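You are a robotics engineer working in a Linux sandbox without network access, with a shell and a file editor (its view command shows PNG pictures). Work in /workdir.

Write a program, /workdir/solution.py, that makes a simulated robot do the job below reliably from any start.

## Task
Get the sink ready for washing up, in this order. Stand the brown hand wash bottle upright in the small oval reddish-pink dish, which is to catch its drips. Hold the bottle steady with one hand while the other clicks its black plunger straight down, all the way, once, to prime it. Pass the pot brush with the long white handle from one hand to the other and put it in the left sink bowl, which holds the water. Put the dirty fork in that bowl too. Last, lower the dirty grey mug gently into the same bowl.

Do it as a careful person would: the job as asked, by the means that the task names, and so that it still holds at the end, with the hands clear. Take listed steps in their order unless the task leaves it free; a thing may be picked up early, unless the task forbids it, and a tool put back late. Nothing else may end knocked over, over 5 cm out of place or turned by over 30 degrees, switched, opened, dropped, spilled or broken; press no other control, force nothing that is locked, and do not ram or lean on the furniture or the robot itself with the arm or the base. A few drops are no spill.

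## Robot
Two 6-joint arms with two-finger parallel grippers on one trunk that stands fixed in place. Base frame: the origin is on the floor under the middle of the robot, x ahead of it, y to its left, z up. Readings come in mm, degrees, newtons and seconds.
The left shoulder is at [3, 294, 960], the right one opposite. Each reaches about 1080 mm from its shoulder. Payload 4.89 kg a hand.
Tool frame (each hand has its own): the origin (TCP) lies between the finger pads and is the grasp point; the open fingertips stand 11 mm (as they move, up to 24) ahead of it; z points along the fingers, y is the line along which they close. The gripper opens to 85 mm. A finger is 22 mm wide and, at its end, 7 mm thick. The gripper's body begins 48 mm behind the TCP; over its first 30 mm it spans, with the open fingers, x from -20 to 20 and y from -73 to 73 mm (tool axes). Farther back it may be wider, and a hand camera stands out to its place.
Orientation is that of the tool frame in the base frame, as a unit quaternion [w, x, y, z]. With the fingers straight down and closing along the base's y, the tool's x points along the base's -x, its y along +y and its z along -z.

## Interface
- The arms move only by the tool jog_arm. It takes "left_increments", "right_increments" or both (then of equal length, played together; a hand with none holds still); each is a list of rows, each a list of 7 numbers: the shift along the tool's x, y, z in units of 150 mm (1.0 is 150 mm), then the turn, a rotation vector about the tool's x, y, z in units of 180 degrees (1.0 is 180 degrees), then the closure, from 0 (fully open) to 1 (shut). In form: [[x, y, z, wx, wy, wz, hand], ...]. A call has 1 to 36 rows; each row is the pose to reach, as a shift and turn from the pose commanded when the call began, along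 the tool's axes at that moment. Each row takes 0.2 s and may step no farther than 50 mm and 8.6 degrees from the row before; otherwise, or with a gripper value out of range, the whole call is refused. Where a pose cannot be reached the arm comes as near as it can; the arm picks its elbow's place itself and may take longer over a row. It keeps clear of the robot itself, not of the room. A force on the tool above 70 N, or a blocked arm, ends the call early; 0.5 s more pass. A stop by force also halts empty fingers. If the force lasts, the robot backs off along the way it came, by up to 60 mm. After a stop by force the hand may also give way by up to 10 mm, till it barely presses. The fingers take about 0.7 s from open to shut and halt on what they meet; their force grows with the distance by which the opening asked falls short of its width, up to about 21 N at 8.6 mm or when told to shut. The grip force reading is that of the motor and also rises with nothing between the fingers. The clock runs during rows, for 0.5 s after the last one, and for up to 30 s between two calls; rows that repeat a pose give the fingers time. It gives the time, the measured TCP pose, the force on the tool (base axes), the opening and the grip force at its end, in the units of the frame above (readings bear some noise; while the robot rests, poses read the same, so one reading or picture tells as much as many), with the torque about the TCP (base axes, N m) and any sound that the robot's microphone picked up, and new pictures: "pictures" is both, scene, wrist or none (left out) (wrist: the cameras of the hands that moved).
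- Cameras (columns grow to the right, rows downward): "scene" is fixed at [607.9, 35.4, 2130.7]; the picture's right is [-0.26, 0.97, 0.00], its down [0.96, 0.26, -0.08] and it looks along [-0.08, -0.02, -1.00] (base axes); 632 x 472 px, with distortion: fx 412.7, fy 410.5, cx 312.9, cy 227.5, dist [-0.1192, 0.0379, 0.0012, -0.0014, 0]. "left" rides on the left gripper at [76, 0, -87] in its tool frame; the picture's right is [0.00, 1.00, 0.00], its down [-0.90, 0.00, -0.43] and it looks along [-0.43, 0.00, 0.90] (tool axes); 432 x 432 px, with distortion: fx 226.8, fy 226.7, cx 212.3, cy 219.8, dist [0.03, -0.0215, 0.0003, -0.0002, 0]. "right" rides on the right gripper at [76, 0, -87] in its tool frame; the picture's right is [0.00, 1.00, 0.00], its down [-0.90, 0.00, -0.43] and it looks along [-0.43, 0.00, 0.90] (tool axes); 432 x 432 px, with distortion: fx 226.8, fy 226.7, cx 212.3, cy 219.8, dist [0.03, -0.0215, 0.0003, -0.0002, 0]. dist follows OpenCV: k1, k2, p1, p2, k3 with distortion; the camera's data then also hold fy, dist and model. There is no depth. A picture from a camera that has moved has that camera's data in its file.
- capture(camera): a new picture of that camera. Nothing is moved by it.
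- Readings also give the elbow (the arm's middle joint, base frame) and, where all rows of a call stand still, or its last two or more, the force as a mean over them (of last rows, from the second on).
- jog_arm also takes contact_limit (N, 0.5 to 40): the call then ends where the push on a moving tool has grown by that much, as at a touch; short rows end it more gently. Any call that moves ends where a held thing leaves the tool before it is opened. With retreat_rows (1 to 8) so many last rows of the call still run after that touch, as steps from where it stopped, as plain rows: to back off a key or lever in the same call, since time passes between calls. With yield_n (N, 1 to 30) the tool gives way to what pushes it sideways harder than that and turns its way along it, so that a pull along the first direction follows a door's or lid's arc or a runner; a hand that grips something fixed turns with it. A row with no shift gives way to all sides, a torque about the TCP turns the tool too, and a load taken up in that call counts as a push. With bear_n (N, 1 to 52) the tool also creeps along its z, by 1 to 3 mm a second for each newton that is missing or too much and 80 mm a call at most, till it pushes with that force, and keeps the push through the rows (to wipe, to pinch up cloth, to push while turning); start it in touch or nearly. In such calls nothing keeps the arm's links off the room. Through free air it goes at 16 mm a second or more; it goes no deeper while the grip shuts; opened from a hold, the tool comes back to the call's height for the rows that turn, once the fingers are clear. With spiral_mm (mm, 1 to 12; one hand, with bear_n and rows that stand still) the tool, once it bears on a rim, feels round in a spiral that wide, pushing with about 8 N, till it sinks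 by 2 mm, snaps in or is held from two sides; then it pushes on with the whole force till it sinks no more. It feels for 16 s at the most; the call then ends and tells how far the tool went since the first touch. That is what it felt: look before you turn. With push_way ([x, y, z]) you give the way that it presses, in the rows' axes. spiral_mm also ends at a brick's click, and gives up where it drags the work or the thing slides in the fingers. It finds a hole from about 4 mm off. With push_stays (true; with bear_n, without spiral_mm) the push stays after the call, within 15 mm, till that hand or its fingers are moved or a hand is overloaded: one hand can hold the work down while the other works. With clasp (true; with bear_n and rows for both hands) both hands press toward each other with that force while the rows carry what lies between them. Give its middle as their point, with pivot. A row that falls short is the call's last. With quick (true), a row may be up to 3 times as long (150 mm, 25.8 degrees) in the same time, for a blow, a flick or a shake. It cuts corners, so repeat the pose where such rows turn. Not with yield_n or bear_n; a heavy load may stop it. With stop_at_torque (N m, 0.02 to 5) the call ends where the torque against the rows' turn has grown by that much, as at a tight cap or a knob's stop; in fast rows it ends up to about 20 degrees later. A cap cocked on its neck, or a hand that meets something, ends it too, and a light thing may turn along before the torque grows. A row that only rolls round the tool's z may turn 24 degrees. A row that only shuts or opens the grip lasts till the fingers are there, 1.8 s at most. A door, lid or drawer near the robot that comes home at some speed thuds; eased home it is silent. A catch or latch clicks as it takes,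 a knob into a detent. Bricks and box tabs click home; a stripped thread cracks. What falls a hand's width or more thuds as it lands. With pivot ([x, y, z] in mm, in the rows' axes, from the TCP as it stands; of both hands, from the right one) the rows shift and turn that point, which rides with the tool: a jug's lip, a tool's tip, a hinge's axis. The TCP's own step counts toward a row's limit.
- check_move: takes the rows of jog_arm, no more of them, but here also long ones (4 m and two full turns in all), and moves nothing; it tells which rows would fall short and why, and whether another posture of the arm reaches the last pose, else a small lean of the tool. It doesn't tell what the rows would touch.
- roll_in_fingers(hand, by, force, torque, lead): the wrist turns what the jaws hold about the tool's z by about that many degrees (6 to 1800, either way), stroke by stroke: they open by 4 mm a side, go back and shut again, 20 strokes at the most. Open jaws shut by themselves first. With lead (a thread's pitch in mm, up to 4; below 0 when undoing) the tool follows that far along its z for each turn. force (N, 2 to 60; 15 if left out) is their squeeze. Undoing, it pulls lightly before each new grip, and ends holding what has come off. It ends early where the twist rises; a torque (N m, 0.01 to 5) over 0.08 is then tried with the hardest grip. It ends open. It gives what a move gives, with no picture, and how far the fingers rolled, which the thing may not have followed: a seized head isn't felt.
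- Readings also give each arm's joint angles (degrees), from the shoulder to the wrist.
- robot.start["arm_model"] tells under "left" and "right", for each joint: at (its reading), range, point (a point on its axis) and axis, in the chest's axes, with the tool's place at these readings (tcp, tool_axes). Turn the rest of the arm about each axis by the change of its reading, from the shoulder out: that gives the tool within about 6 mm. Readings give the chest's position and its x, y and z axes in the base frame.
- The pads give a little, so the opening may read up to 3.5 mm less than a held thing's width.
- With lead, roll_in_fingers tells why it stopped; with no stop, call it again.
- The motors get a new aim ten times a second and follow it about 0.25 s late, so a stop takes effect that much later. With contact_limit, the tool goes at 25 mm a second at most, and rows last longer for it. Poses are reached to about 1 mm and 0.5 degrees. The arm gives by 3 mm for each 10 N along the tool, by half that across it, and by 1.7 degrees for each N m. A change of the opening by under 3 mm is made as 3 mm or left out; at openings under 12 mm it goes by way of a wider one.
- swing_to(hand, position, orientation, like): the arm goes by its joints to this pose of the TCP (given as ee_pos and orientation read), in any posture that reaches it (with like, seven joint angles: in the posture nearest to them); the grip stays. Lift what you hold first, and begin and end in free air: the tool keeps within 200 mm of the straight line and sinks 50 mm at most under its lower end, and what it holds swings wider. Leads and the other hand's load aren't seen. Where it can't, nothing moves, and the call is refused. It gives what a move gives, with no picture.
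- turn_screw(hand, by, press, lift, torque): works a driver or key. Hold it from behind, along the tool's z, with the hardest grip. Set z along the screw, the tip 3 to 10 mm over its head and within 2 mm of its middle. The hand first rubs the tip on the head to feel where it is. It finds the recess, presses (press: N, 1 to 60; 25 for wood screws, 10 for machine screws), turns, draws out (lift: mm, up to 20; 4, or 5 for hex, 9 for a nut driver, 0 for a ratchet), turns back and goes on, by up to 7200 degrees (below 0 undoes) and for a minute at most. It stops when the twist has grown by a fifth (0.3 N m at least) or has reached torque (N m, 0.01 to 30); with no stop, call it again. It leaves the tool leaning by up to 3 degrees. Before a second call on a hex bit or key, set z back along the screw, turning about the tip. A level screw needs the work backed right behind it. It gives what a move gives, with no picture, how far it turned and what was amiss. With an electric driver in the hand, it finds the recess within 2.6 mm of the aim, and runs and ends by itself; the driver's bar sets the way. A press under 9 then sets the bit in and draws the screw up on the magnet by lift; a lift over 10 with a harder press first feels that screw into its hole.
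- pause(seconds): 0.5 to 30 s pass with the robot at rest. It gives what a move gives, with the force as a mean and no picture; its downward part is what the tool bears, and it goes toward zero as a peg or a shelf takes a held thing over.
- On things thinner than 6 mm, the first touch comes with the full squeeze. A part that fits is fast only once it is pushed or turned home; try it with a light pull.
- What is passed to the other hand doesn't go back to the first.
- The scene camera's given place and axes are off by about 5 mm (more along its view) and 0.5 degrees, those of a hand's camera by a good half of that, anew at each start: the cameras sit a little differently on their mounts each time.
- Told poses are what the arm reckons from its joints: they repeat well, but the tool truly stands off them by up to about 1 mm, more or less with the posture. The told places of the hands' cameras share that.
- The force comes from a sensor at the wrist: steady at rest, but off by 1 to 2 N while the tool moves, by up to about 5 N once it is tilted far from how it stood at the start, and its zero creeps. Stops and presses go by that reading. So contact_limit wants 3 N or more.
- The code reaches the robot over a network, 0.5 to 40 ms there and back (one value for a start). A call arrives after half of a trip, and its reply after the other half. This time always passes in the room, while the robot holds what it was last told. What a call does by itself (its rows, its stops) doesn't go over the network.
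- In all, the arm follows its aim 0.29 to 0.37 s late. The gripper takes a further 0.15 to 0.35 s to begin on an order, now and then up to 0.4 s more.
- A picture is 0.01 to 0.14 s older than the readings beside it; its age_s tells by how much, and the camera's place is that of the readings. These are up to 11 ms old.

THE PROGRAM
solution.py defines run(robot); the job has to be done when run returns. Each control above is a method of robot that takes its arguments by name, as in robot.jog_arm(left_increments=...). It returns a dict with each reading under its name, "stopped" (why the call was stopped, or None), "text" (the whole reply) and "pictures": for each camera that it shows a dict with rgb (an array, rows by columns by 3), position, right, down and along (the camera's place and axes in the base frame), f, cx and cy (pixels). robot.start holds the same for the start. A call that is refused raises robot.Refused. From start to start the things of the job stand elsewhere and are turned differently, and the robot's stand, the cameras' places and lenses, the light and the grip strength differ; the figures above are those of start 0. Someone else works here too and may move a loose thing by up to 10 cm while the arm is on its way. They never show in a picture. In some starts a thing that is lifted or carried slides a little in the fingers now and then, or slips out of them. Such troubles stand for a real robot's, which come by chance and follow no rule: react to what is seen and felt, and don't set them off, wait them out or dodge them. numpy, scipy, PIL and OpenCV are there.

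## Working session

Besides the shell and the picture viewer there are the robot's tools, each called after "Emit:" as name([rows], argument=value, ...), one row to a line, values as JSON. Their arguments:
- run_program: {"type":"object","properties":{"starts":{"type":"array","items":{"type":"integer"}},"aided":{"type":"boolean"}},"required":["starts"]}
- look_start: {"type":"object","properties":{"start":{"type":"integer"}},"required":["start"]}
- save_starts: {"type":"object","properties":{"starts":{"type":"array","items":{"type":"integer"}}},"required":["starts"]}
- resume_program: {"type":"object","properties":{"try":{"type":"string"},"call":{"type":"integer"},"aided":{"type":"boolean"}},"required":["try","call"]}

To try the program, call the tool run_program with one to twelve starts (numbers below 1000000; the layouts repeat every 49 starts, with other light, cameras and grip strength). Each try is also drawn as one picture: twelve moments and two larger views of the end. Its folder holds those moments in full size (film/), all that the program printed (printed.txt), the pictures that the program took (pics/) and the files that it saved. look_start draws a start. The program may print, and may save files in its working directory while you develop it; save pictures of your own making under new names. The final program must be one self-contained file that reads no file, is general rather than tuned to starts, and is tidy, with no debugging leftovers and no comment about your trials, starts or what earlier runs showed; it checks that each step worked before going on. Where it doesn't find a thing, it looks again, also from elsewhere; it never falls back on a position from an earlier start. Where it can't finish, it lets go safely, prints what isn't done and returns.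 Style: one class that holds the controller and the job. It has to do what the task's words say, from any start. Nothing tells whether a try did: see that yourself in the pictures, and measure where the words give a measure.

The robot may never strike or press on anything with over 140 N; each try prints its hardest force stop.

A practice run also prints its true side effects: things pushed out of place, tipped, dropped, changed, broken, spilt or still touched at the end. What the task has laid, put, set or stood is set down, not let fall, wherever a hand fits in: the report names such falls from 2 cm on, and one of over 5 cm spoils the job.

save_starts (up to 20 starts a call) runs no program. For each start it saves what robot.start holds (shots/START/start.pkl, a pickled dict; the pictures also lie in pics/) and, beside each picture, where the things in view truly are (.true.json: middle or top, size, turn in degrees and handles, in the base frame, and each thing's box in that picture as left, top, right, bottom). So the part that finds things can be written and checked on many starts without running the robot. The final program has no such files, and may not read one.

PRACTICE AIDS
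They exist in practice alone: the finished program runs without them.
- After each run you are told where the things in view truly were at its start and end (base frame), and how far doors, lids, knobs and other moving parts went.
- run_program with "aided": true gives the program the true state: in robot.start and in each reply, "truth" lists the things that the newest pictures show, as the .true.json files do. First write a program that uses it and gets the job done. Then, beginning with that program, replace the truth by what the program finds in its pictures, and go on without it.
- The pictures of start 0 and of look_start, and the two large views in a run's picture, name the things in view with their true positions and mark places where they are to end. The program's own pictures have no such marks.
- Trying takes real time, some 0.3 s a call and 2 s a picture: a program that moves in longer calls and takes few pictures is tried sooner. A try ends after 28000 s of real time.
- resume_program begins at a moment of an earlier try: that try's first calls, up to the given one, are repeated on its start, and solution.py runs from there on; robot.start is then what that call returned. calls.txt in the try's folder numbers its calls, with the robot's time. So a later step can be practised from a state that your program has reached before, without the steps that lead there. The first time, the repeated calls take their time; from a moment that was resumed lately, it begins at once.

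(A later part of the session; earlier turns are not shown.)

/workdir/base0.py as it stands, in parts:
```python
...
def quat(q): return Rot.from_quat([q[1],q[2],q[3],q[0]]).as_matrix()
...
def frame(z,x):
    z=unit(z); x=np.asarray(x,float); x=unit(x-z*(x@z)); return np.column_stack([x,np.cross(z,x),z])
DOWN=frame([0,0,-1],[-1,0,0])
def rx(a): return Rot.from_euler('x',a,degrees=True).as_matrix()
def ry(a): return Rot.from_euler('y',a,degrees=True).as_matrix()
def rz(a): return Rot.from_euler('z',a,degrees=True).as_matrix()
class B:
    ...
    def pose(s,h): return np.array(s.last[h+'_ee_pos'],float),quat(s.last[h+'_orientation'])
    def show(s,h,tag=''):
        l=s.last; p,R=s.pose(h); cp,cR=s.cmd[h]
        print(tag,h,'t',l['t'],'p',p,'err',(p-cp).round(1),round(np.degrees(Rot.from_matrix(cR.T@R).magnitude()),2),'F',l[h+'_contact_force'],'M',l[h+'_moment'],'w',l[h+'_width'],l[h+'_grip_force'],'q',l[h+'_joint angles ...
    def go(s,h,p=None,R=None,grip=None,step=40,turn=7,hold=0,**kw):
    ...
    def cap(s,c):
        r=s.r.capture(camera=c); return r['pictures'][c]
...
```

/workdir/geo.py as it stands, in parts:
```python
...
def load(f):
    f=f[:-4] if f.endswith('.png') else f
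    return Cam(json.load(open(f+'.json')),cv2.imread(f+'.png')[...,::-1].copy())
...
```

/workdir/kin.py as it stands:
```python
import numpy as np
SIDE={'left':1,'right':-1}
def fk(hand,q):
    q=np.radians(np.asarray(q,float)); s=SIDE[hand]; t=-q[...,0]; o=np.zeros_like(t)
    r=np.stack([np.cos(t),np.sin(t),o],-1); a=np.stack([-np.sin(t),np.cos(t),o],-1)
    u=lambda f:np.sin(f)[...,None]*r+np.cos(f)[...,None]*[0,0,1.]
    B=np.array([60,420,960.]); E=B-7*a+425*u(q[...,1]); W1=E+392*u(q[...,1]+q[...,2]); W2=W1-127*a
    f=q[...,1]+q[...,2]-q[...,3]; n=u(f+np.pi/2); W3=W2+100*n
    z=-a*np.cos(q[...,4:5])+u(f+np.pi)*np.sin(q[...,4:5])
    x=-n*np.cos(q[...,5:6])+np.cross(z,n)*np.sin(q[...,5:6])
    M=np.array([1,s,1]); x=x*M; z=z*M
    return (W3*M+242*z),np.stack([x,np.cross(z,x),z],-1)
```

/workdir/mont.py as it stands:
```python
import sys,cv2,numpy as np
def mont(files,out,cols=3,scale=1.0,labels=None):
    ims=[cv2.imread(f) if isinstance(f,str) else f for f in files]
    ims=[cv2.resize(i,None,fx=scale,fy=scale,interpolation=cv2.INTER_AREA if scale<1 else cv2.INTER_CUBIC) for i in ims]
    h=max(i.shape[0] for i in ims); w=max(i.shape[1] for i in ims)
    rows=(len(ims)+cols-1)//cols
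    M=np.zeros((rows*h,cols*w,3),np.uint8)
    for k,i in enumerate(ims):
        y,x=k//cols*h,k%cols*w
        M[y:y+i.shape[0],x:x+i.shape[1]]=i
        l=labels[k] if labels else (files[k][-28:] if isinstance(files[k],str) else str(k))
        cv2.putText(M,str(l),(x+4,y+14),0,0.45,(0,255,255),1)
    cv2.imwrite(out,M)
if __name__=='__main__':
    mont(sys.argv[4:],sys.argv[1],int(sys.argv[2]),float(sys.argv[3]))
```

```bash
cd /workdir; R=$(ls -d runs/* | tail -1); grep -E "probe|STOP" $R/printed.txt | cut -c1-330; tail -3 $R/calls.txt
```

```text
probe [0, 0, -1] [-109.  -419.5  769.1] [-1.2  0.3 -2.8] 0.8 stopped in row 2 (right hand): the force on the tool changed by as much as was asked; the commanded pose now lies on the row's line, as far along as the tool got
probe [0, 0, -1] [ -59.3 -465.2  749.8] [0.1 0.3 0.3] 3.9 stopped in row 17 (right hand): the force on the tool changed by as much as was asked; the commanded pose now lies on the row's line, as far along as the tool got
probe [0, 0, -1] [ -55.1 -524.6  772.8] [-0.7  0.1 -0.4] 4.2 stopped in row 15 (right hand): the arm was blocked (forearm on something outside); the commanded pose is now the measured one
probe [0, -1, 0] [ -57.4 -555.6  789.7] [-0.8  5.   3.9] 3.3 stopped in row 14 (right hand): the force on the tool changed by as much as was asked; the commanded pose now lies on the row's line, as far along as the tool got
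probe [0, -1, 0] [ -59.8 -557.   828.9] [ 0.2  1.5 -0.6] 2.5 stopped in row 9 (right hand): the force on the tool changed by as much as was asked; the commanded pose now lies on the row's line, as far along as the tool got
probe [0, -1, 0] [ -59.7 -559.   880. ] [ 0.3  2.4 -0.8] 2.6 stopped in row 10 (right hand): the force on the tool changed by as much as was asked; the commanded pose now lies on the row's line, as far along as the tool got
probe [0, 0, -1] [-88.8 -90.5 750.9] [-0.1  0.7  0.6] 3.1 stopped in row 13 (right hand): the force on the tool changed by as much as was asked; the commanded pose now lies on the row's line, as far along as the tool got
probe [0, 0, -1] [-80.5  70.3 750.4] [ 0.2 -0.2  1.6] 3.3 stopped in row 14 (right hand): the force on the tool changed by as much as was asked; the commanded pose now lies on the row's line, as far along as the tool got
probe [0, 0, -1] [  6.7  26.2 761.6] [0.6 1.4 1.4] 2.7 stopped in row 11 (right hand): the force on the tool changed by as much as was asked; the commanded pose now lies on the row's line, as far along as the tool got
probe [0, 0, -1] [100.2 -79.8 750.9] [ 0.6 -1.2  1.6] 3.3 stopped in row 14 (right hand): the force on the tool changed by as much as was asked; the commanded pose now lies on the row's line, as far along as the tool got
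probe [0, 0, -1] [-3.000e-01 -5.950e+01  7.498e+02] [-0.4 -0.1  1. ] 3.4 stopped in row 14 (right hand): the force on the tool changed by as much as was asked; the commanded pose now lies on the row's line, as far along as the tool got
probe [0, 0, -1] [-289.8  -20.2  910.1] [0.2 0.  0.5] 2.3 stopped in row 9 (right hand): the force on the tool changed by as much as was asked; the commanded pose now lies on the row's line, as far along as the tool got
probe [0, 0, -1] [-289.9  188.9  913.8] [0.4 0.1 1.7] 2.4 stopped in row 9 (right hand): the force on the tool changed by as much as was asked; the commanded pose now lies on the row's line, as far along as the tool got
probe [0, 1, 0] [ 149.7  254.2 1040.7] [ 0.8 -1.6 -0.4] 3.6 stopped in row 15 (right hand): the force on the tool changed by as much as was asked; the commanded pose now lies on the row's line, as far along as the tool got
probe [0, 1, 0] [ 189.9  256.4 1110. ] [0.7 0.2 0.2] 4.7 stopped in row 20 (right hand): the force on the tool changed by as much as was asked; the commanded pose now lies on the row's line, as far along as the tool got
probe [0, 1, 0] [ 189.6  249.9 1130.8] [-0.1 -0.8  0. ] 4.7 None
58 109.4 s jog_arm
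59 110.4 s jog_arm
60 111.9 s jog_arm
```

```bash
cd /workdir; cat >> kin.py <<'E'
def ik(hand,p,R):
    M=np.array([1,SIDE[hand],1]); z=R[...,2]*M; x=R[...,0]*M; w=p*M-242*z-[60,420,960.]
    rho=np.hypot(w[...,0],w[...,1]); t=np.arctan2(w[...,1],w[...,0])+np.arcsin(134/rho); o=0*t
    r=np.stack([np.cos(t),np.sin(t),o],-1); a=np.stack([-np.sin(t),np.cos(t),o],-1)
    q6=np.arccos(-(z*a).sum(-1)); mu=np.arctan2((z*r).sum(-1),z[...,2])
    n=-np.cos(mu)[...,None]*r+np.sin(mu)[...,None]*[0,0,1.]
    h=(w*r).sum(-1)+100*np.cos(mu); v=w[...,2]-100*np.sin(mu); d2=h*h+v*v
    q4=np.arccos((d2-425**2-392**2)/(2*425*392)); q2=np.arctan2(h,v)-np.arctan2(392*np.sin(q4),425+392*np.cos(q4))
    q5=(q2+q4+np.pi-mu+1.3)%(2*np.pi)-1.3
    q7=np.arctan2((x*np.cross(z,n)).sum(-1),-(x*n).sum(-1))
    return np.degrees(np.stack([-t,q2,q4,q5,q6,q7],-1))
def joints(hand,q):
    q=np.radians(q); t=-q[0]; r=np.array([np.cos(t),np.sin(t),0]); a=np.array([-np.sin(t),np.cos(t),0]); u=lambda f:np.sin(f)*r+np.cos(f)*np.array([0,0,1.])
    B=np.array([60,420,960.]); E=B-7*a+425*u(q[1]); W1=E+392*u(q[1]+q[2]); W2=W1-127*a; W3=W2+100*u(q[1]+q[2]-q[3]+np.pi/2)
    return np.array([B-138*a,E,W1,W2,W3])*[1,SIDE[hand],1]
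E
python3 - <<'E'
from kin import *; from base0 import *
O=np.array([638,-95,0.]); R=rx(-25)@DOWN; p=O+[-55.1,-524.6,772.8]-24*R[:,2]
q=ik('right',p,R); print(q.round(1),fk('right',q)[0]-p); print((joints('right',q)-O).round())
R=rx(-35)@DOWN; p=O+[-57.4,-555.6,789.7]-24*R[:,2]
q=ik('right',p,R); print(q.round(1),fk('right',q)[0]-p); print((joints('right',q)-O).round())
E
ls runs/006_start0/film; python3 mont.py v/a.png 2 1.4 runs/006_start0/film/0[23]*
```

```text
[-24.1  29.6 118.9 159.3 112.7 -26.3] [0. 0. 0.]
[[-522. -199.  960.]
 [-383. -404. 1329.]
 [-197. -488.  995.]
 [-145. -372.  995.]
 [ -55. -412. 1014.]]
[-23.3  31.4 119.4 166.2 121.8 -27.7] [1.13686838e-13 0.00000000e+00 1.13686838e-13]
[[-523. -198.  960.]
 [-372. -406. 1323.]
 [-196. -482.  981.]
 [-146. -365.  981.]
 [ -57. -403. 1008.]]
00_0s.png
01_16s.png
02_24s.png
03_35s.png
04_49s.png
05_54s.png
06_66s.png
07_71s.png
08_85s.png
09_97s.png
10_103s.png
11_112s.png
```

View /workdir/v/a.png

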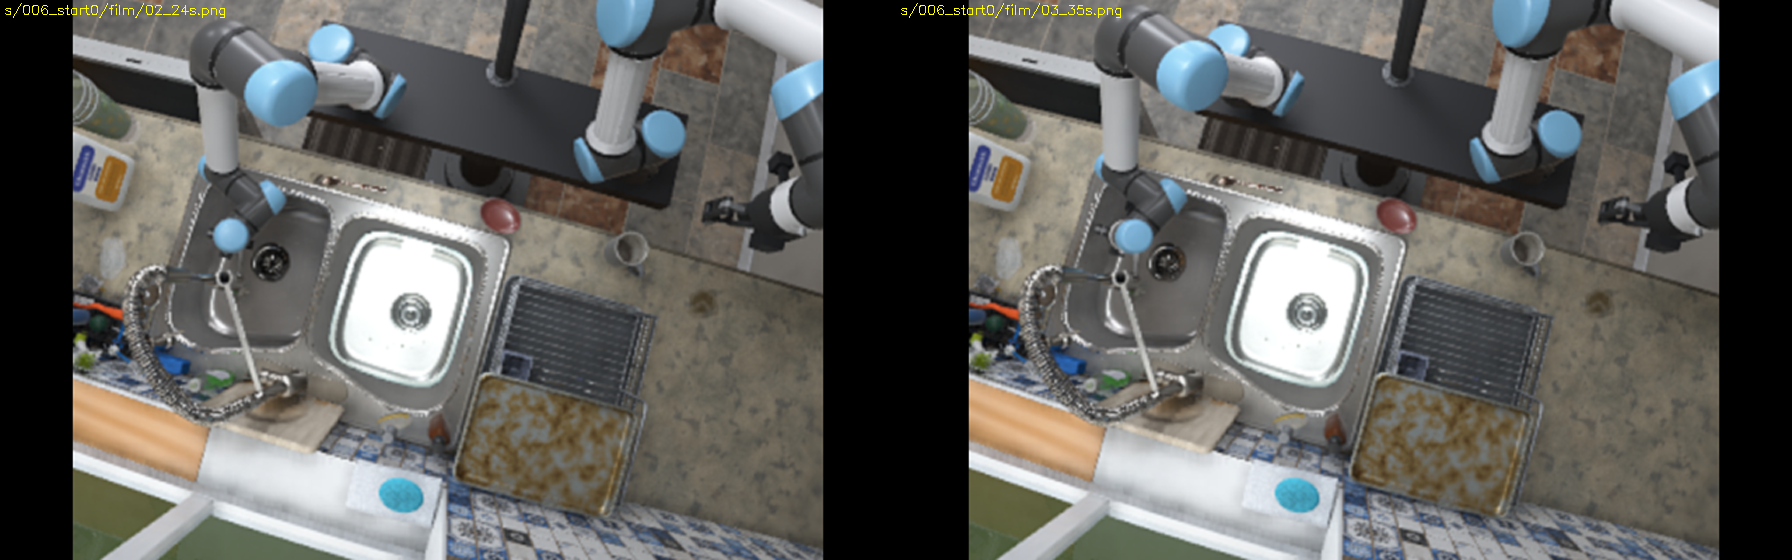

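```bash
cd /workdir; head -16 runs/006_start0/calls.txt; cat > e4.py <<'E'
def run(robot):
    b=B(robot); O=np.array([638,-95,0.]); h='right'; b.grip[h]=1.
    b.show(h)
    b.go('left',O+[-260,-60,1080],rz(-90)@ry(-35)@DOWN); b.show('left')
    R=rx(-25)@DOWN
    for z in (800,790,780,770,760):
        b.go(h,O+[-60,-522,z]-24*R[:,2],R,step=5); b.show(h)
    b.cap('left'); b.cap('scene')
E
cat base0.py e4.py > solution.py
```

```text
1 2.3 s jog_arm
2 4.4 s jog_arm
3 7.7 s jog_arm
4 9.8 s jog_arm
5 10.6 s jog_arm
6 11.5 s jog_arm
7 12.6 s jog_arm
8 16.5 s jog_arm
9 17.4 s jog_arm
10 18.9 s jog_arm
11 19.9 s jog_arm
12 24.1 s jog_arm
13 25.1 s jog_arm
14 26.2 s jog_arm
15 29.5 s jog_arm
16 30.6 s jog_arm
```

Emit:
resume_program(try="006_start0", call=10, aided=true)

```text
start 0: the program ran to its end; ended at 30 s after 8 calls; force stops 0; side effects: none; picture: runs/007_start0/film.png
truly, at the start (base frame, mm): hand wash bottle middle [883.0, 87.0, 1007.0], turned 45.0 degrees; trinket dish middle [349.0, 94.0, 919.0], turned -107.0 degrees; black hand wash pump middle [885.0, 85.0, 1122.0], slid to -0.0 (shut 0.0, open 12.0); pot brush middle [639.0, -572.0, 770.0], turned 12.0 degrees; left sink bowl top [638.0, -95.0, 751.0], turned -90.0 degrees; dirty fork middle [368.0, -297.0, 921.0], turned -84.0 degrees; dirty mug middle [369.0, 418.0, 957.0], turned 45.0 degrees
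truly, at the end (base frame, mm): hand wash bottle middle [883.0, 87.0, 1007.0], turned 45.0 degrees; trinket dish middle [349.0, 94.0, 919.0], turned -107.0 degrees; black hand wash pump middle [885.0, 85.0, 1122.0], slid to -0.0 (shut 0.0, open 12.0); pot brush middle [639.0, -572.0, 770.0], turned 12.0 degrees; left sink bowl top [638.0, -95.0, 751.0], turned -90.0 degrees; dirty fork middle [368.0, -297.0, 921.0], turned -84.0 degrees; dirty mug middle [369.0, 418.0, 957.0], turned 45.0 degrees; sink stopper middle [778.0, -725.0, 924.0], turned -90.0 degrees; crumpled plastic wrap middle [715.0, -842.0, 929.0]; soap dispenser pump middle [877.0, -634.0, 972.0], slid to -0.0 (shut 0.0, open 14.0); pull-down spray head middle [680.0, -453.0, 1108.0], slid to -0.0 (shut 0.0, open 60.0); scrub brush middle [845.0, -820.0, 937.0], turned -90.0 degrees; bottle brush middle [801.0, -835.0, 925.0], turned -99.0 degrees; foam sponge middle [926.0, -613.0, 936.0]; caddy drip tray middle [883.0, -823.0, 912.0], turned -90.0 degrees; golf ball middle [880.0, -808.0, 949.0], turned -90.0 degrees
truly, parts that move: black hand wash pump slides from 0 (shut) to 12 (open) mm: -0 at the start, -0 to -0 on the way, -0 at the end; pull-down spray head slides from 0 (shut) to 60 (open) mm: -0 at the start, -0 to -0 on the way, -0 at the end; tap lever turns from 0 (shut) to 40 (open) degrees: 0 at the start, 0 to 0 on the way, 0 at the end; soap dispenser pump slides from 0 (shut) to 14 (open) mm: -0 at the start, -0 to -0 on the way, -0 at the end; tap heat collar turns from 0 (shut) to 60 (open) degrees: 0 at the start, 0 to 0 on the way, 0 at the end; right sink cupboard door turns from 0 (shut) to 100 (open) degrees: 0 at the start, 0 to 0 on the way, 0 at the end
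 right t 18.9 p [ 577.4 -559.6  830.8] err [0. 0. 0.] 0.0 F [-0.1, -2.1, -0.6] M [0.25, -0.02, 0.0] w 0.0 16.5 q [-19.1, 23.4, 0.0, 120.1, 152.3, 113.5, -20.8] None
 left t 22.9 p [ 377.4 -154.9 1079.5] err [-0.6  0.1 -0.5] 0.33 F [-0.9, -0.2, 1.3] M [0.11, -0.02, 0.07] w 85.3 0.0 q [39.6, 8.9, 0.0, 102.3, 135.2, 64.0, -44.6] None
 right t 25.6 p [ 578.1 -606.6  820.9] err [ 0.1  0.3 -0.9] 0.18 F [0.3, -1.3, -0.2] M [0.18, 0.04, -0.01] w 0.0 16.8 q [-24.0, 25.8, 0.0, 119.3, 155.9, 112.7, -26.1] None
 right t 26.7 p [ 578.1 -606.5  810.9] err [ 0.1  0.4 -0.9] 0.18 F [-0.7, -1.1, 0.0] M [0.16, -0.11, 0.04] w 0.0 17.2 q [-24.0, 27.0, 0.0, 119.6, 157.4, 112.8, -26.1] None
 right t 27.8 p [ 578.  -606.5  801.2] err [ 0.   0.4 -0.6] 0.18 F [-0.3, -2.1, -0.3] M [0.26, -0.04, 0.02] w 0.0 17.2 q [-24.0, 28.3, 0.0, 119.8, 158.9, 112.8, -26.1] None
 right t 28.9 p [ 578.  -606.6  791.4] err [ 0.   0.3 -0.4] 0.18 F [-0.6, -1.4, 0.3] M [0.21, -0.08, 0.04] w 0.0 17.4 q [-24.0, 29.6, 0.0, 119.9, 160.3, 112.8, -26.1] None
 right t 30.0 p [ 578.  -606.6  781.1] err [ 0.   0.3 -0.7] 0.18 F [0.1, -1.2, -0.1] M [0.16, 0.01, 0.0] w 0.0 16.2 q [-24.0, 31.0, 0.0, 120.0, 161.8, 112.8, -26.1] None
```

```bash
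cd /workdir; R=$(ls -d runs/* | tail -1); grep -E "^ right|^ left|STOP" $R/printed.txt | cut -c1-330; ls $R/pics; python3 mont.py v/a.png 2 1.6 $(ls $R/pics/*.png | tail -2)
```

```text
 right t 18.9 p [ 577.4 -559.6  830.8] err [0. 0. 0.] 0.0 F [-0.1, -2.1, -0.6] M [0.25, -0.02, 0.0] w 0.0 16.5 q [-19.1, 23.4, 0.0, 120.1, 152.3, 113.5, -20.8] None
 left t 22.9 p [ 377.4 -154.9 1079.5] err [-0.6  0.1 -0.5] 0.33 F [-0.9, -0.2, 1.3] M [0.11, -0.02, 0.07] w 85.3 0.0 q [39.6, 8.9, 0.0, 102.3, 135.2, 64.0, -44.6] None
 right t 25.6 p [ 578.1 -606.6  820.9] err [ 0.1  0.3 -0.9] 0.18 F [0.3, -1.3, -0.2] M [0.18, 0.04, -0.01] w 0.0 16.8 q [-24.0, 25.8, 0.0, 119.3, 155.9, 112.7, -26.1] None
 right t 26.7 p [ 578.1 -606.5  810.9] err [ 0.1  0.4 -0.9] 0.18 F [-0.7, -1.1, 0.0] M [0.16, -0.11, 0.04] w 0.0 17.2 q [-24.0, 27.0, 0.0, 119.6, 157.4, 112.8, -26.1] None
 right t 27.8 p [ 578.  -606.5  801.2] err [ 0.   0.4 -0.6] 0.18 F [-0.3, -2.1, -0.3] M [0.26, -0.04, 0.02] w 0.0 17.2 q [-24.0, 28.3, 0.0, 119.8, 158.9, 112.8, -26.1] None
 right t 28.9 p [ 578.  -606.6  791.4] err [ 0.   0.3 -0.4] 0.18 F [-0.6, -1.4, 0.3] M [0.21, -0.08, 0.04] w 0.0 17.4 q [-24.0, 29.6, 0.0, 119.9, 160.3, 112.8, -26.1] None
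 right t 30.0 p [ 578.  -606.6  781.1] err [ 0.   0.3 -0.7] 0.18 F [0.1, -1.2, -0.1] M [0.16, 0.01, 0.0] w 0.0 16.2 q [-24.0, 31.0, 0.0, 120.0, 161.8, 112.8, -26.1] None
022_left.json
022_left.png
023_scene.json
023_scene.png
```

View /workdir/v/a.png

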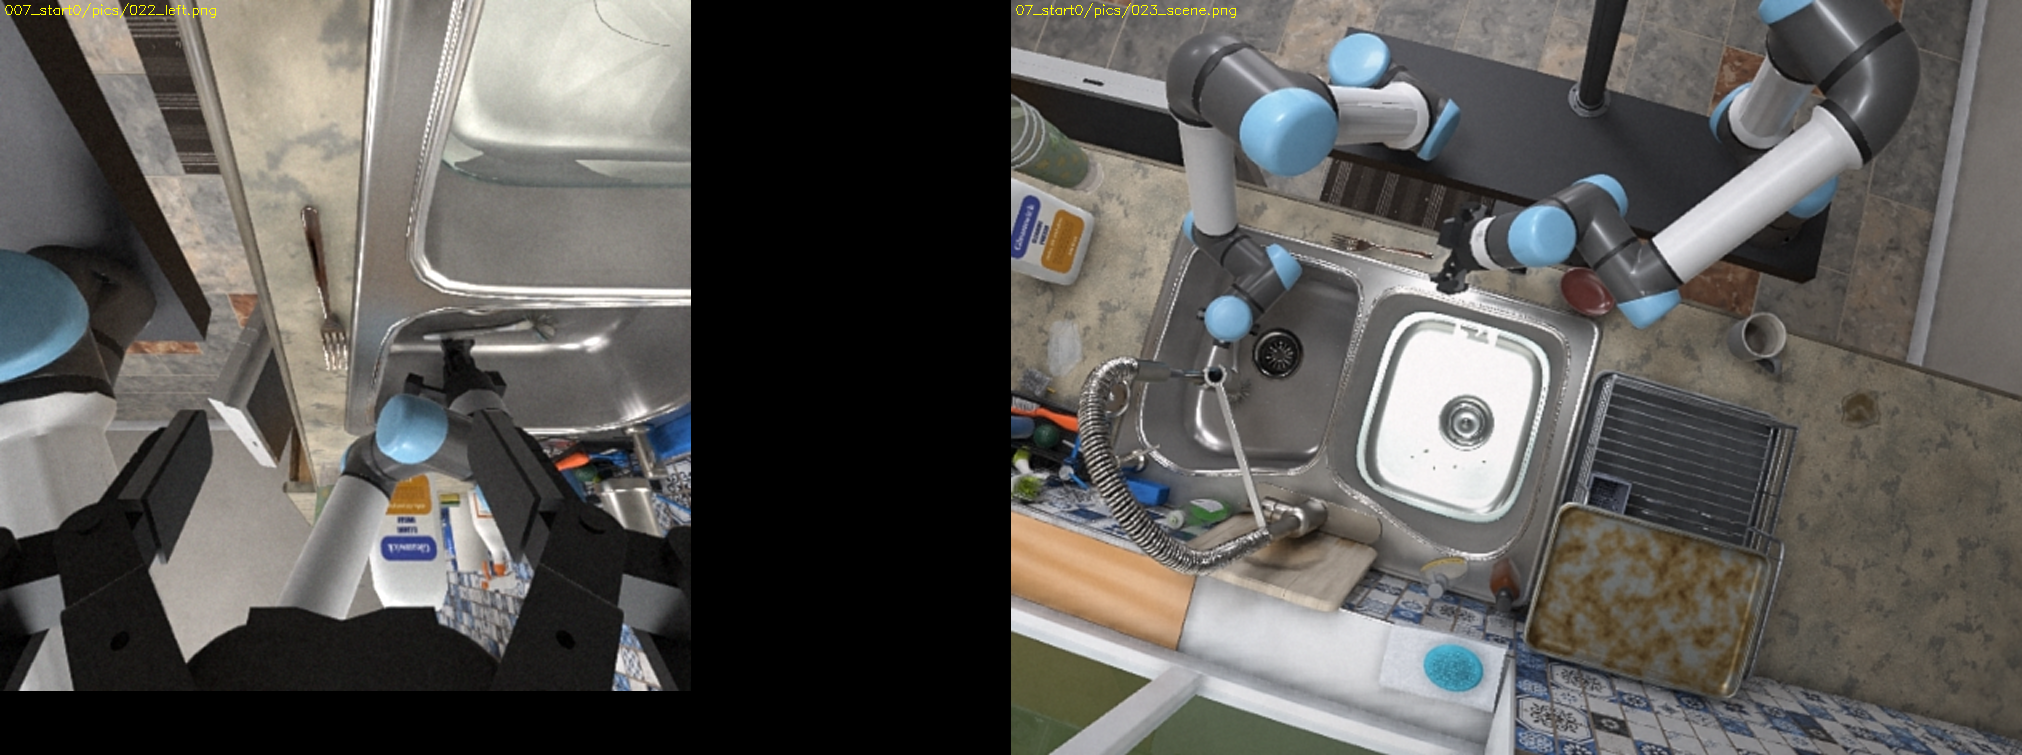

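```bash
cd /workdir; cat kin.py > e4.py; cat >> e4.py <<'E'
def run(robot):
    b=B(robot); O=np.array([638,-95,0.]); h='right'; b.grip[h]=1.
    b.go(h,O+[-60,-450,1000],DOWN)
    R=ry(-60)@DOWN
    b.go(h,O+[-20,-440,980],R)
    for z in (950,942,934,926,918,910):
        ok=b.go(h,O+[-20,-440,z],R,step=4); b.show(h); print('W',(joints(h,np.delete(b.last[h+'_joint angles'],2))-O).round()[2:].tolist())
        if not ok or b.pose(h)[0][2]>z+3: break
E
cat base0.py e4.py > solution.py
```

```text
(no output)
```

Emit:
resume_program(try="006_start0", call=10, aided=true)

```text
start 0: the program ran to its end; ended at 29 s after 6 calls; force stops 0; side effects: none; picture: runs/008_start0/film.png
truly, at the start (base frame, mm): hand wash bottle middle [883.0, 87.0, 1007.0], turned 45.0 degrees; trinket dish middle [349.0, 94.0, 919.0], turned -107.0 degrees; black hand wash pump middle [885.0, 85.0, 1122.0], slid to -0.0 (shut 0.0, open 12.0); pot brush middle [639.0, -572.0, 770.0], turned 12.0 degrees; left sink bowl top [638.0, -95.0, 751.0], turned -90.0 degrees; dirty fork middle [368.0, -297.0, 921.0], turned -84.0 degrees; dirty mug middle [369.0, 418.0, 957.0], turned 45.0 degrees
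truly, at the end (base frame, mm): hand wash bottle middle [883.0, 87.0, 1007.0], turned 45.0 degrees; trinket dish middle [349.0, 94.0, 919.0], turned -107.0 degrees; black hand wash pump middle [885.0, 85.0, 1122.0], slid to -0.0 (shut 0.0, open 12.0); pot brush middle [639.0, -572.0, 770.0], turned 12.0 degrees; left sink bowl top [638.0, -95.0, 751.0], turned -90.0 degrees; dirty fork middle [368.0, -297.0, 921.0], turned -84.0 degrees; dirty mug middle [369.0, 418.0, 957.0], turned 45.0 degrees; pull-down spray head middle [680.0, -453.0, 1108.0], slid to -0.0 (shut 0.0, open 60.0); sink stopper middle [778.0, -725.0, 924.0], turned -90.0 degrees; soap dispenser pump middle [877.0, -634.0, 972.0], slid to -0.0 (shut 0.0, open 14.0); dish soap bottle middle [921.0, -463.0, 987.0], turned -84.0 degrees; foam sponge middle [926.0, -613.0, 936.0]; crumpled plastic wrap middle [715.0, -842.0, 929.0]; tap lever middle [867.0, -349.0, 1041.0], turned to 0.0 degrees (shut 0.0, open 40.0); tap heat collar middle [876.0, -339.0, 990.0], turned to 0.0 degrees (shut 0.0, open 60.0); dish soap cap middle [921.0, -463.0, 1065.0], turned -84.0 degrees
truly, parts that move: black hand wash pump slides from 0 (shut) to 12 (open) mm: -0 at the start, -0 to -0 on the way, -0 at the end; pull-down spray head slides from 0 (shut) to 60 (open) mm: -0 at the start, -0 to -0 on the way, -0 at the end; soap dispenser pump slides from 0 (shut) to 14 (open) mm: -0 at the start, -0 to -0 on the way, -0 at the end; tap heat collar turns from 0 (shut) to 60 (open) degrees: 0 at the start, 0 to 0 on the way, 0 at the end; tap lever turns from 0 (shut) to 40 (open) degrees: 0 at the start, 0 to 0 on the way, 0 at the end
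 right t 25.3 p [ 618.3 -534.2  949.1] err [ 0.3  0.8 -0.9] 0.27 F [-2.0, 0.4, -1.9] M [-0.04, -0.39, -0.07] w 0.0 17.0 q [-39.4, 20.3, 0.0, 139.7, 213.3, 57.0, -22.2] None
W [[-356.0, -498.0, 990.0], [-275.0, -400.0, 990.0], [-229.0, -438.0, 1070.0]]
 right t 26.4 p [ 618.3 -534.4  941.1] err [ 0.3  0.6 -0.9] 0.42 F [-2.6, 0.3, -1.8] M [-0.04, -0.41, -0.07] w 0.0 17.2 q [-39.4, 21.9, 0.0, 139.8, 215.0, 57.0, -22.2] None
W [[-356.0, -498.0, 982.0], [-275.0, -400.0, 982.0], [-229.0, -438.0, 1062.0]]
 right t 27.5 p [ 618.2 -534.3  933.7] err [ 0.2  0.7 -0.3] 0.41 F [-2.8, 0.4, -2.3] M [-0.05, -0.47, -0.07] w 0.0 16.9 q [-39.4, 23.4, 0.0, 139.9, 216.7, 57.0, -22.2] None
W [[-356.0, -498.0, 975.0], [-275.0, -400.0, 975.0], [-229.0, -438.0, 1055.0]]
STOP right t 29.3 p [ 614.3 -535.6  946.9] err [-3.7 -0.6 20.9] 0.8 F [-2.4, 0.9, -1.4] M [-0.08, -0.35, -0.13] w 0.0 16.2 q [-40.0, 20.9, 0.0, 140.4, 215.1, 56.6, -22.6] stopped in row 2 (right hand): the arm was blocked (forearm on something outside); the commanded pose is now the measured one
t: 29.3
left_ee_pos: [349.8, 449.9, 1350.0]
left_orientation: [0.0, 0.0, 1.0, -0.001]
left_contact_force: [-0.1, 0.4, 0.1]
left_moment: [-0.07, 0.01, -0.01]
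left_width: 85.3
left_grip_force: 0.0
left_joint angles: [-33.3, -21.3, 0.0, 74.3, 53.0, 90.0, -33.3]
left_elbow: [-65.0, 329.0, 1356.1]
right_ee_pos: [614.3, -535.6, 946.9]
right_orientation: [0.503, 0.0, 0.864, -0.006]
right_contact_force: [
 right t 29.3 p [ 614.3 -535.6  946.9] err [0. 0. 0.] 0.0 F [-2.4, 0.9, -1.4] M [-0.08, -0.35, -0.13] w 0.0 16.2 q [-40.0, 20.9, 0.0, 140.4, 215.1, 56.6, -22.6] stopped in row 2 (right hand): the arm was blocked (forearm on something outside); the commanded pose is now the measured one
W [[-361.0, -498.0, 986.0], [-279.0, -401.0, 986.0], [-234.0, -439.0, 1066.0]]
```

```bash
cd /workdir; R=$(ls -d runs/* | tail -1); grep -E "^ right|^W|STOP" $R/printed.txt | cut -c1-330
```

```text
 right t 25.3 p [ 618.3 -534.2  949.1] err [ 0.3  0.8 -0.9] 0.27 F [-2.0, 0.4, -1.9] M [-0.04, -0.39, -0.07] w 0.0 17.0 q [-39.4, 20.3, 0.0, 139.7, 213.3, 57.0, -22.2] None
W [[-356.0, -498.0, 990.0], [-275.0, -400.0, 990.0], [-229.0, -438.0, 1070.0]]
 right t 26.4 p [ 618.3 -534.4  941.1] err [ 0.3  0.6 -0.9] 0.42 F [-2.6, 0.3, -1.8] M [-0.04, -0.41, -0.07] w 0.0 17.2 q [-39.4, 21.9, 0.0, 139.8, 215.0, 57.0, -22.2] None
W [[-356.0, -498.0, 982.0], [-275.0, -400.0, 982.0], [-229.0, -438.0, 1062.0]]
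 right t 27.5 p [ 618.2 -534.3  933.7] err [ 0.2  0.7 -0.3] 0.41 F [-2.8, 0.4, -2.3] M [-0.05, -0.47, -0.07] w 0.0 16.9 q [-39.4, 23.4, 0.0, 139.9, 216.7, 57.0, -22.2] None
W [[-356.0, -498.0, 975.0], [-275.0, -400.0, 975.0], [-229.0, -438.0, 1055.0]]
STOP right t 29.3 p [ 614.3 -535.6  946.9] err [-3.7 -0.6 20.9] 0.8 F [-2.4, 0.9, -1.4] M [-0.08, -0.35, -0.13] w 0.0 16.2 q [-40.0, 20.9, 0.0, 140.4, 215.1, 56.6, -22.6] stopped in row 2 (right hand): the arm was blocked (forearm on something outside); the commanded pose is now the measured one
 right t 29.3 p [ 614.3 -535.6  946.9] err [0. 0. 0.] 0.0 F [-2.4, 0.9, -1.4] M [-0.08, -0.35, -0.13] w 0.0 16.2 q [-40.0, 20.9, 0.0, 140.4, 215.1, 56.6, -22.6] stopped in row 2 (right hand): the arm was blocked (forearm on something outside); the commanded pose is now the measured one
W [[-361.0, -498.0, 986.0], [-279.0, -401.0, 986.0], [-234.0, -439.0, 1066.0]]
```

```bash
cd /workdir
mkdir -p src; cat > src/1_head.py <<'E'
"""Get the sink ready for washing up.

The hand wash bottle is stood in the dish and primed, the pot brush is passed
from hand to hand into the left bowl, and the fork and the mug follow it.

Lengths are in mm and angles in degrees; a pose is a 4 x 4 matrix in the base
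frame. The sink frame lies on the floor under the middle of the left bowl, with
x toward the wall and y to the left. It is found anew in the first pictures.
"""
import cv2
import numpy as np
from scipy.spatial.transform import Rotation

HANDS = ("left", "right")
OTHER = {"left": "right", "right": "left"}
SIDE = {"left": 1.0, "right": -1.0}
OPEN = 85.0


# ---------------------------------------------------------------- geometry

def shift(x, y, z):
    """Translations; the arguments may be arrays."""
    offset = np.stack(np.broadcast_arrays(x, y, z), -1)
    pose = np.zeros(offset.shape[:-1] + (4, 4)) + np.eye(4)
    pose[..., :3, 3] = offset
    return pose


def turn(axis, degrees):
    """Rotations about "x", "y" or "z"; the angle may be an array."""
    angle = np.radians(degrees)
    i, j = {"x": (1, 2), "y": (2, 0), "z": (0, 1)}[axis]
    pose = np.zeros(np.shape(angle) + (4, 4)) + np.eye(4)
    pose[..., i, i] = pose[..., j, j] = np.cos(angle)
    pose[..., j, i] = np.sin(angle)
    pose[..., i, j] = -np.sin(angle)
    return pose


def pointing(heading, dip, roll=0.0):
    """Tool orientations: fingers toward `heading`, `dip` under the level."""
    return turn("z", heading) @ turn("y", np.add(dip, 90.0)) @ turn("z", roll)


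def apply(pose, points):
    """Points (..., n, 3) carried by poses (..., 4, 4)."""
    return points @ np.swapaxes(pose[..., :3, :3], -1, -2) + pose[..., None, :3, 3]


def place_of(pose):
    return pose[..., :3, 3]


def heading_of(pose):
    return np.degrees(np.arctan2(pose[..., 1, 0], pose[..., 0, 0]))


def tilt_of(pose):
    return np.degrees(np.arccos(np.clip(pose[..., 2, 2], -1, 1)))


def length(vectors):
    return np.sqrt(np.sum(np.square(vectors), -1))


def wrap(angle, period=360.0):
    return (angle + period / 2) % period - period / 2


def apart(a, b):
    """Distance and angle between poses."""
    trace = np.sum(a[..., :3, :3] * b[..., :3, :3], (-1, -2))
    return length(place_of(a) - place_of(b)), np.degrees(np.arccos(np.clip((trace - 1) / 2, -1, 1)))


def blend(a, b, shares):
    """Poses on the straight way from a to b."""
    shares = np.asarray(shares, float)[:, None]
    twist = Rotation.from_matrix(a[:3, :3].T @ b[:3, :3]).as_rotvec()
    poses = shift(*(place_of(a) + shares * (place_of(b) - place_of(a))).T)
    poses[:, :3, :3] = a[:3, :3] @ Rotation.from_rotvec(shares * twist).as_matrix()
    return poses


def grid(*values):
    """All combinations of the values, as flat arrays."""
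    return [v.ravel().astype(float) for v in np.meshgrid(*values, indexing="ij")]


def beads(start, end, radius, count):
    """Spheres (x, y, z, radius) strung along a line."""
    return np.c_[np.linspace(start, end, count), np.full(count, radius)]


def ring(rx, ry, z, count):
    angle = np.arange(count) * 2 * np.pi / count
    return np.c_[rx * np.cos(angle), ry * np.sin(angle), np.full(count, float(z))]


def box_distance(points, boxes):
    """Signed distance to the nearest of the boxes (x0, x1, y0, y1, z0, z1)."""
    nearest = np.full(points.shape[:-1], np.inf, np.float32)
    x, y, z = np.moveaxis(points, -1, 0)
    for x0, x1, y0, y1, z0, z1 in boxes:
        dx, dy, dz = np.maximum(x0 - x, x - x1), np.maximum(y0 - y, y - y1), np.maximum(z0 - z, z - z1)
        outside = np.sqrt(np.maximum(dx, 0) ** 2 + np.maximum(dy, 0) ** 2 + np.maximum(dz, 0) ** 2)
        nearest = np.minimum(nearest, outside + np.minimum(np.maximum(np.maximum(dx, dy), dz), 0))
    return nearest


def sphere_distance(points, spheres):
    """Distance from points (..., n, 3) to the nearest of the spheres (..., m, 4)."""
    centres = spheres[..., :3]
    square = (np.sum(points ** 2, -1)[..., None] + np.sum(centres ** 2, -1)[..., None, :]
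              - 2 * points @ np.swapaxes(centres, -1, -2))
    return np.min(np.sqrt(np.maximum(square, 0)) - spheres[..., None, :, 3], -1)


def carried(pose, spheres):
    """Spheres (n, 4) carried by poses (..., 4, 4)."""
    centres = apply(pose, spheres[:, :3])
    return np.concatenate([centres, np.broadcast_to(spheres[:, 3:], centres.shape[:-1] + (1,))], -1)


# --------------------------------------------------------------- the robot

ARM_ROOT = np.array([60.0, 420.0, 960.0])  # of the left arm; the right one is its mirror image
UPPER_ARM, FOREARM, WRIST_LINK, TOOL_LENGTH = 425.0, 392.0, 100.0, 242.0
SHOULDER_OUT, ELBOW_OUT, WRIST_OUT = 138.0, 7.0, 134.0
JOINT_LOW = np.array([-150.0, -75.0, 8.0, -60.0, 16.0, -170.0])
JOINT_HIGH = np.array([150.0, 100.0, 158.0, 266.0, 164.0, 170.0])
JOINT_LEVER = np.array([9.0, 9.0, 7.0, 3.5, 3.5, 1.2])  # mm that a degree of each joint is worth
STAND = [(-220, 170, -540, 540, 0, 800), (-130, -55, -40, 40, 700, 1500), (-150, 50, -130, 130, 1430, 1640)]
CAMERA_MOUNT = shift(76.0, 0.0, -87.0) @ turn("y", -25.5) @ turn("z", 90.0)


def arm_frames(hand, joints):
    """Tool poses and spheres round the links for joint angles (..., 6)."""
    q = np.radians(joints)[..., None]
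    mirror = np.array([1.0, SIDE[hand], 1.0])
    east, north, up = np.eye(3)
    ahead = np.cos(q[..., 0, :]) * east - np.sin(q[..., 0, :]) * north
    aside = np.sin(q[..., 0, :]) * east + np.cos(q[..., 0, :]) * north

    def leaning(angle):
        return np.sin(angle) * ahead + np.cos(angle) * up

    upper, fore = leaning(q[..., 1, :]), leaning(q[..., 1, :] + q[..., 2, :])
    pitch = q[..., 1, :] + q[..., 2, :] - q[..., 3, :]
    link = leaning(pitch + np.pi / 2)
    z = leaning(pitch + np.pi) * np.sin(q[..., 4, :]) - aside * np.cos(q[..., 4, :])
    x = np.cross(z, link) * np.sin(q[..., 5, :]) - link * np.cos(q[..., 5, :])
    shoulder = ARM_ROOT - SHOULDER_OUT * aside
    elbow = ARM_ROOT - ELBOW_OUT * aside + UPPER_ARM * upper
    wrist1 = elbow + FOREARM * fore
    wrist2 = wrist1 - (WRIST_OUT - ELBOW_OUT) * aside
    wrist3 = wrist2 + WRIST_LINK * link
    balls = [(shoulder + d * aside, 61) for d in (-18, 50, 130)]
    balls += [(shoulder + d * upper, 56) for d in (70, 140, 210, 280, 350)]
    balls += [(elbow - d * aside, 66) for d in (0, 70, 140)]
    balls += [(elbow + d * fore, 48) for d in (75, 135, 195, 255, 315)]
    balls += [(wrist1 - d * aside, 60) for d in (-3, 42, 85)]
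    balls += [(wrist2 + d * link, 56) for d in (-6, 50)]
    balls += [(wrist3 - 8 * z, 52), (wrist3 + 42 * z, 46), (wrist3 + 82 * z, 43)]
    centres = np.stack([centre for centre, _ in balls], -2) * mirror
    radii = np.broadcast_to(np.array([[r] for _, r in balls], float), centres.shape[:-1] + (1,))
    tool = shift(*np.moveaxis((wrist3 + TOOL_LENGTH * z) * mirror, -1, 0))
    tool[..., :3, :3] = np.stack([x * mirror, np.cross(z * mirror, x * mirror), z * mirror], -1)
    return tool, np.concatenate([centres, radii], -1)


def arm_joints(hand, tool):
    """Joint angles, elbow up and wrist unflipped, for tool poses; NaN where out of reach."""
    mirror = np.array([1.0, SIDE[hand], 1.0])
    x, z = tool[..., :3, 0] * mirror, tool[..., :3, 2] * mirror
    wrist = place_of(tool) * mirror - TOOL_LENGTH * z - ARM_ROOT
    with np.errstate(invalid="ignore"):
        swing = np.arctan2(wrist[..., 1], wrist[..., 0]) + np.arcsin(WRIST_OUT / length(wrist[..., :2]))
        ahead = np.stack([np.cos(swing), np.sin(swing), 0 * swing], -1)
        bend = np.arccos(np.clip(z[..., 0] * ahead[..., 1] - z[..., 1] * ahead[..., 0], -1, 1))
        pitch = np.arctan2(np.sum(z * ahead, -1), z[..., 2])
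        link = np.sin(pitch)[..., None] * [0.0, 0.0, 1.0] - np.cos(pitch)[..., None] * ahead
        out = np.sum((wrist - WRIST_LINK * link) * ahead, -1)
        high = wrist[..., 2] - WRIST_LINK * link[..., 2]
        elbow = np.arccos((out ** 2 + high ** 2 - UPPER_ARM ** 2 - FOREARM ** 2) / (2 * UPPER_ARM * FOREARM))
    lean = np.arctan2(out, high) - np.arctan2(FOREARM * np.sin(elbow), UPPER_ARM + FOREARM * np.cos(elbow))
    roll = np.arctan2(np.sum(x * np.cross(z, link), -1), -np.sum(x * link, -1))
    joints = np.degrees(np.stack([-swing, lean, elbow, lean + elbow + np.pi - pitch, bend, roll], -1))
    joints[..., 3] = wrap(joints[..., 3] - 103) + 103
    return joints


def posture_slack(joints):
    """Degrees to the nearest joint limit or singular posture; below 0 if beyond one."""
    lean, fore = np.radians(joints[..., 1]), np.radians(joints[..., 1] + joints[..., 2])
    reach = (UPPER_ARM * np.sin(lean) + FOREARM * np.sin(fore)
             + WRIST_LINK * np.cos(fore - np.radians(joints[..., 3])))
    slack = np.minimum(np.min(np.minimum(joints - JOINT_LOW, JOINT_HIGH - joints), -1), (reach - 90) / 4)
    return np.nan_to_num(slack, nan=-99.0)


def fingertip(opening):
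    """How far the fingertips stand ahead of the TCP."""
    return np.sqrt(57.0 ** 2 - (opening / 2 - 5.2) ** 2) - 32.6


def gripper_spheres(opening):
    """Spheres round the gripper and its camera, in the tool frame; the eight at the fingertips come first."""
    half, tip = opening / 2, fingertip(opening)
    knuckle = np.interp(opening, [0, 42, 85], [56, 61, 68]), np.interp(opening, [0, 42, 85], [-68, -77, -91])
    quarter = np.vstack([[(7, half + 4, tip - 4, 4.5), (5, half + 7, tip - 14, 7.5), (5, half + 7, tip - 27, 7.5),
                          (8, half + 10, tip - 46, 11)],
                         beads((6, half + 24, tip - 54), (6, knuckle[0] - 2, knuckle[1]), 11, 4)])
    fingers = (quarter[:, None] * [(1, 1, 1, 1), (1, -1, 1, 1), (-1, 1, 1, 1), (-1, -1, 1, 1)]).reshape(-1, 4)
    body = [(0, 16, -70, 23), (0, -16, -70, 23), (0, 28, -90, 23), (0, -28, -90, 23), (0, 0, -122, 41),
            (82, 0, -101, 23), (55, 0, -114, 14), (-44, 0, -96, 18), (-44, 0, -116, 18)]
    return np.vstack([fingers, body])


# ------------------------------------------------ the kitchen (sink frame)

COUNTER, DECK, BOWL_FLOOR, COUNTER_EDGE, WALL = 910.0, 913.0, 750.0, -328.0, 315.0
BOWLS = {"left": (-12.0, 0.0, 190.0, 190.0), "right": (-12.0, -390.0, 190.0, 177.0)}  # middle, half size
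DRAINS = {"left": (5.0, 22.0), "right": (-24.0, -401.0)}
FURNITURE = [
    (WALL, 900, -3000, 3000, 0, 2600),
    (-152, 290, 250, 595, 900, 1046), (55, 290, 252, 605, 900, 1110),  # dish rack
    (72, 304, 222, 578, 1120, 1138), (80, 296, 234, 566, 1100, 1120),  # baking pan
    (268, WALL, -325, -48, 900, 1182),                                 # cutting board
    (225, WALL, -620, -330, 900, 1085), (110, WALL, -900, -610, 900, 1180),  # sponges and brushes
    (-330, -10, -1150, -765, 900, 1235),                               # jug and cups
]
FITTINGS = np.vstack([
    beads((240, -187, 930), (240, -187, 1020), 30, 4), beads((240, -187, 1050), (238, -190, 1350), 20, 11),
    beads((230, -230, 990), (218, -256, 1078), 20, 4), beads((215, -203, 1153), (29, -329, 1154), 18, 9),
    beads((226, -200, 1385), (185, -236, 1445), 22, 3), beads((160, -258, 1463), (118, -293, 1463), 22, 3),
    beads((92, -315, 1445), (52, -349, 1385), 22, 3), beads((42, -358, 1350), (40, -358, 1052), 23, 12),  # tap
    beads((272, 61, 935), (272, 61, 1025), 28, 4), beads((257, 92, 935), (257, 92, 1025), 28, 4),
    [(264, 76, 1050, 24), (263, 75, 1075, 16), (243, 65, 1080, 10)],  # the other soap bottle
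])


def bowl_inset(points, bowl):
    """How far points lie inside the walls of a bowl, seen from above."""
    x, y, half_x, half_y = BOWLS[bowl]
    dx, dy = np.abs(points[..., 0] - x) - half_x + 65, np.abs(points[..., 1] - y) - half_y + 65
    return 65 - np.hypot(np.maximum(dx, 0), np.maximum(dy, 0)) - np.minimum(np.maximum(dx, dy), 0)


def kitchen_distance(points):
    """Signed distance to the counter, the sink and what stands round it."""
    x, y, z = np.moveaxis(points, -1, 0)
    top = np.where((x > -247) & (y > -610) & (y < 237), DECK, COUNTER)
    inset = np.maximum(bowl_inset(points, "left"), bowl_inset(points, "right")) - 0.04 * np.maximum(DECK - z, 0)
    free, above, deep = np.maximum(inset, COUNTER_EDGE - x), z - top, z - BOWL_FLOOR
    gap = np.hypot(np.maximum(free, 0), np.maximum(above, 0)) + np.minimum(np.maximum(free, above), 0)
    fillet = 28 - np.hypot(np.maximum(28 - inset, 0), np.maximum(28 - deep, 0))
    in_bowl = (inset > 0) & (above < 0)
    gap = np.where(in_bowl, np.minimum(gap, np.where(inset < 28, np.where(deep < 28, fillet, gap), deep)), gap)
    return np.minimum(np.minimum(gap, box_distance(points, FURNITURE)), sphere_distance(points, FITTINGS))


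# --------------------------------------------------------------- the things
# Upright things have their origin under their middle. The bottle's nozzle points along -y,
# the mug's handle, the fork's prongs and the brush's head along x.

COLLAR, PUMP_TOP, PUMP_STROKE, DISH_FLOOR, MUG_HEIGHT, MUG_WALL = 172.0, 218.0, 12.0, 4.0, 95.0, 37.0
BULK = {
    "bottle": np.vstack([beads((0, 0, 28), (0, 0, 128), 31, 5), beads((0, 0, 165), (0, 0, 207), 15, 3),
                         [(0, -26, 210, 10)]]),
    "dish": np.c_[np.vstack([ring(44, 30, 10, 10), [(0, 0, 8)]]), np.full(11, 12.0)],
    "brush": np.vstack([beads((-100, 0, 0), (50, 0, 0), 11, 9), [(80, 0, 0, 30)]]),
    "fork": np.vstack([beads((-90, 0, 8), (20, 0, 8), 8, 8), beads((42, 0, 13), (88, 0, 13), 13, 3)]),
    "mug": np.vstack([np.c_[ring(24, 24, z, 6), np.full(6, 18.0)] for z in (17, 47, 79)]
                     + [beads((56, 0, 35), (56, 0, 72), 15, 2)]),
}
E
cat > tk.py <<'E'
exec(open('src/1_head.py').read())
import pickle,time
from base0 import quat,DOWN,ry,rz
st=pickle.load(open('shots/2/start.pkl','rb'))
for h in HANDS:
    q=np.delete(st[h+'_joint angles'],2); T,S=arm_frames(h,q); print(T[:3,3]-st[h+'_ee_pos'],np.abs(T[:3,:3]-quat(st[h+'_orientation'])).max(),arm_joints(h,T)-q)
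    p=st['pictures'][h]; C=T@CAMERA_MOUNT; print(C[:3,3]-p['position'],np.abs(C[:3,:3]-np.array([p['right'],p['down'],p['along']]).T).max())
    Q=np.random.uniform(JOINT_LOW,JOINT_HIGH,(1000,6)); Q=Q[posture_slack(Q)>0]; print(np.abs(arm_joints(h,arm_frames(h,Q)[0])-Q).max())
print(np.abs(pointing(30,40)[:3,:3]-rz(30)@ry(-50)@DOWN).max())
P=np.random.uniform([-400,-700,700],[300,700,1300],(100,70,3)); t=time.time(); kitchen_distance(P); print(time.time()-t)
print(kitchen_distance(np.array([[0,0,760.],[-60,-555,790],[-60,-540,755],[-290,0,915],[-340,0,900],[0,-200,920],[0,0,1000],[0,0,740]])))
E
python3 tk.py
```

```text
[-0.1333644   0.05611963  0.20959434] 0.001745328365898302 [ 7.10542736e-15 -1.77635684e-15 -1.42108547e-14 -1.42108547e-14
  0.00000000e+00  1.06581410e-14]
[-0.43324864 -0.11123541  0.30959434] 0.0014513832290935981
360.0
[ 0.44888569 -0.18481115  0.46285552] 0.0017459360312938044 [ 7.10542736e-15 -5.32907052e-15  1.42108547e-14 -1.42108547e-14
  0.00000000e+00  3.55271368e-15]
[ 0.61320404 -0.31987228  0.04411796] 0.002144718042216376
360.00000000000006
1.1102230246251565e-16
0.01570415496826172
[ 10.           7.08         3.86325623   5.          12.
   7.         198.12369873 -10.        ]
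```

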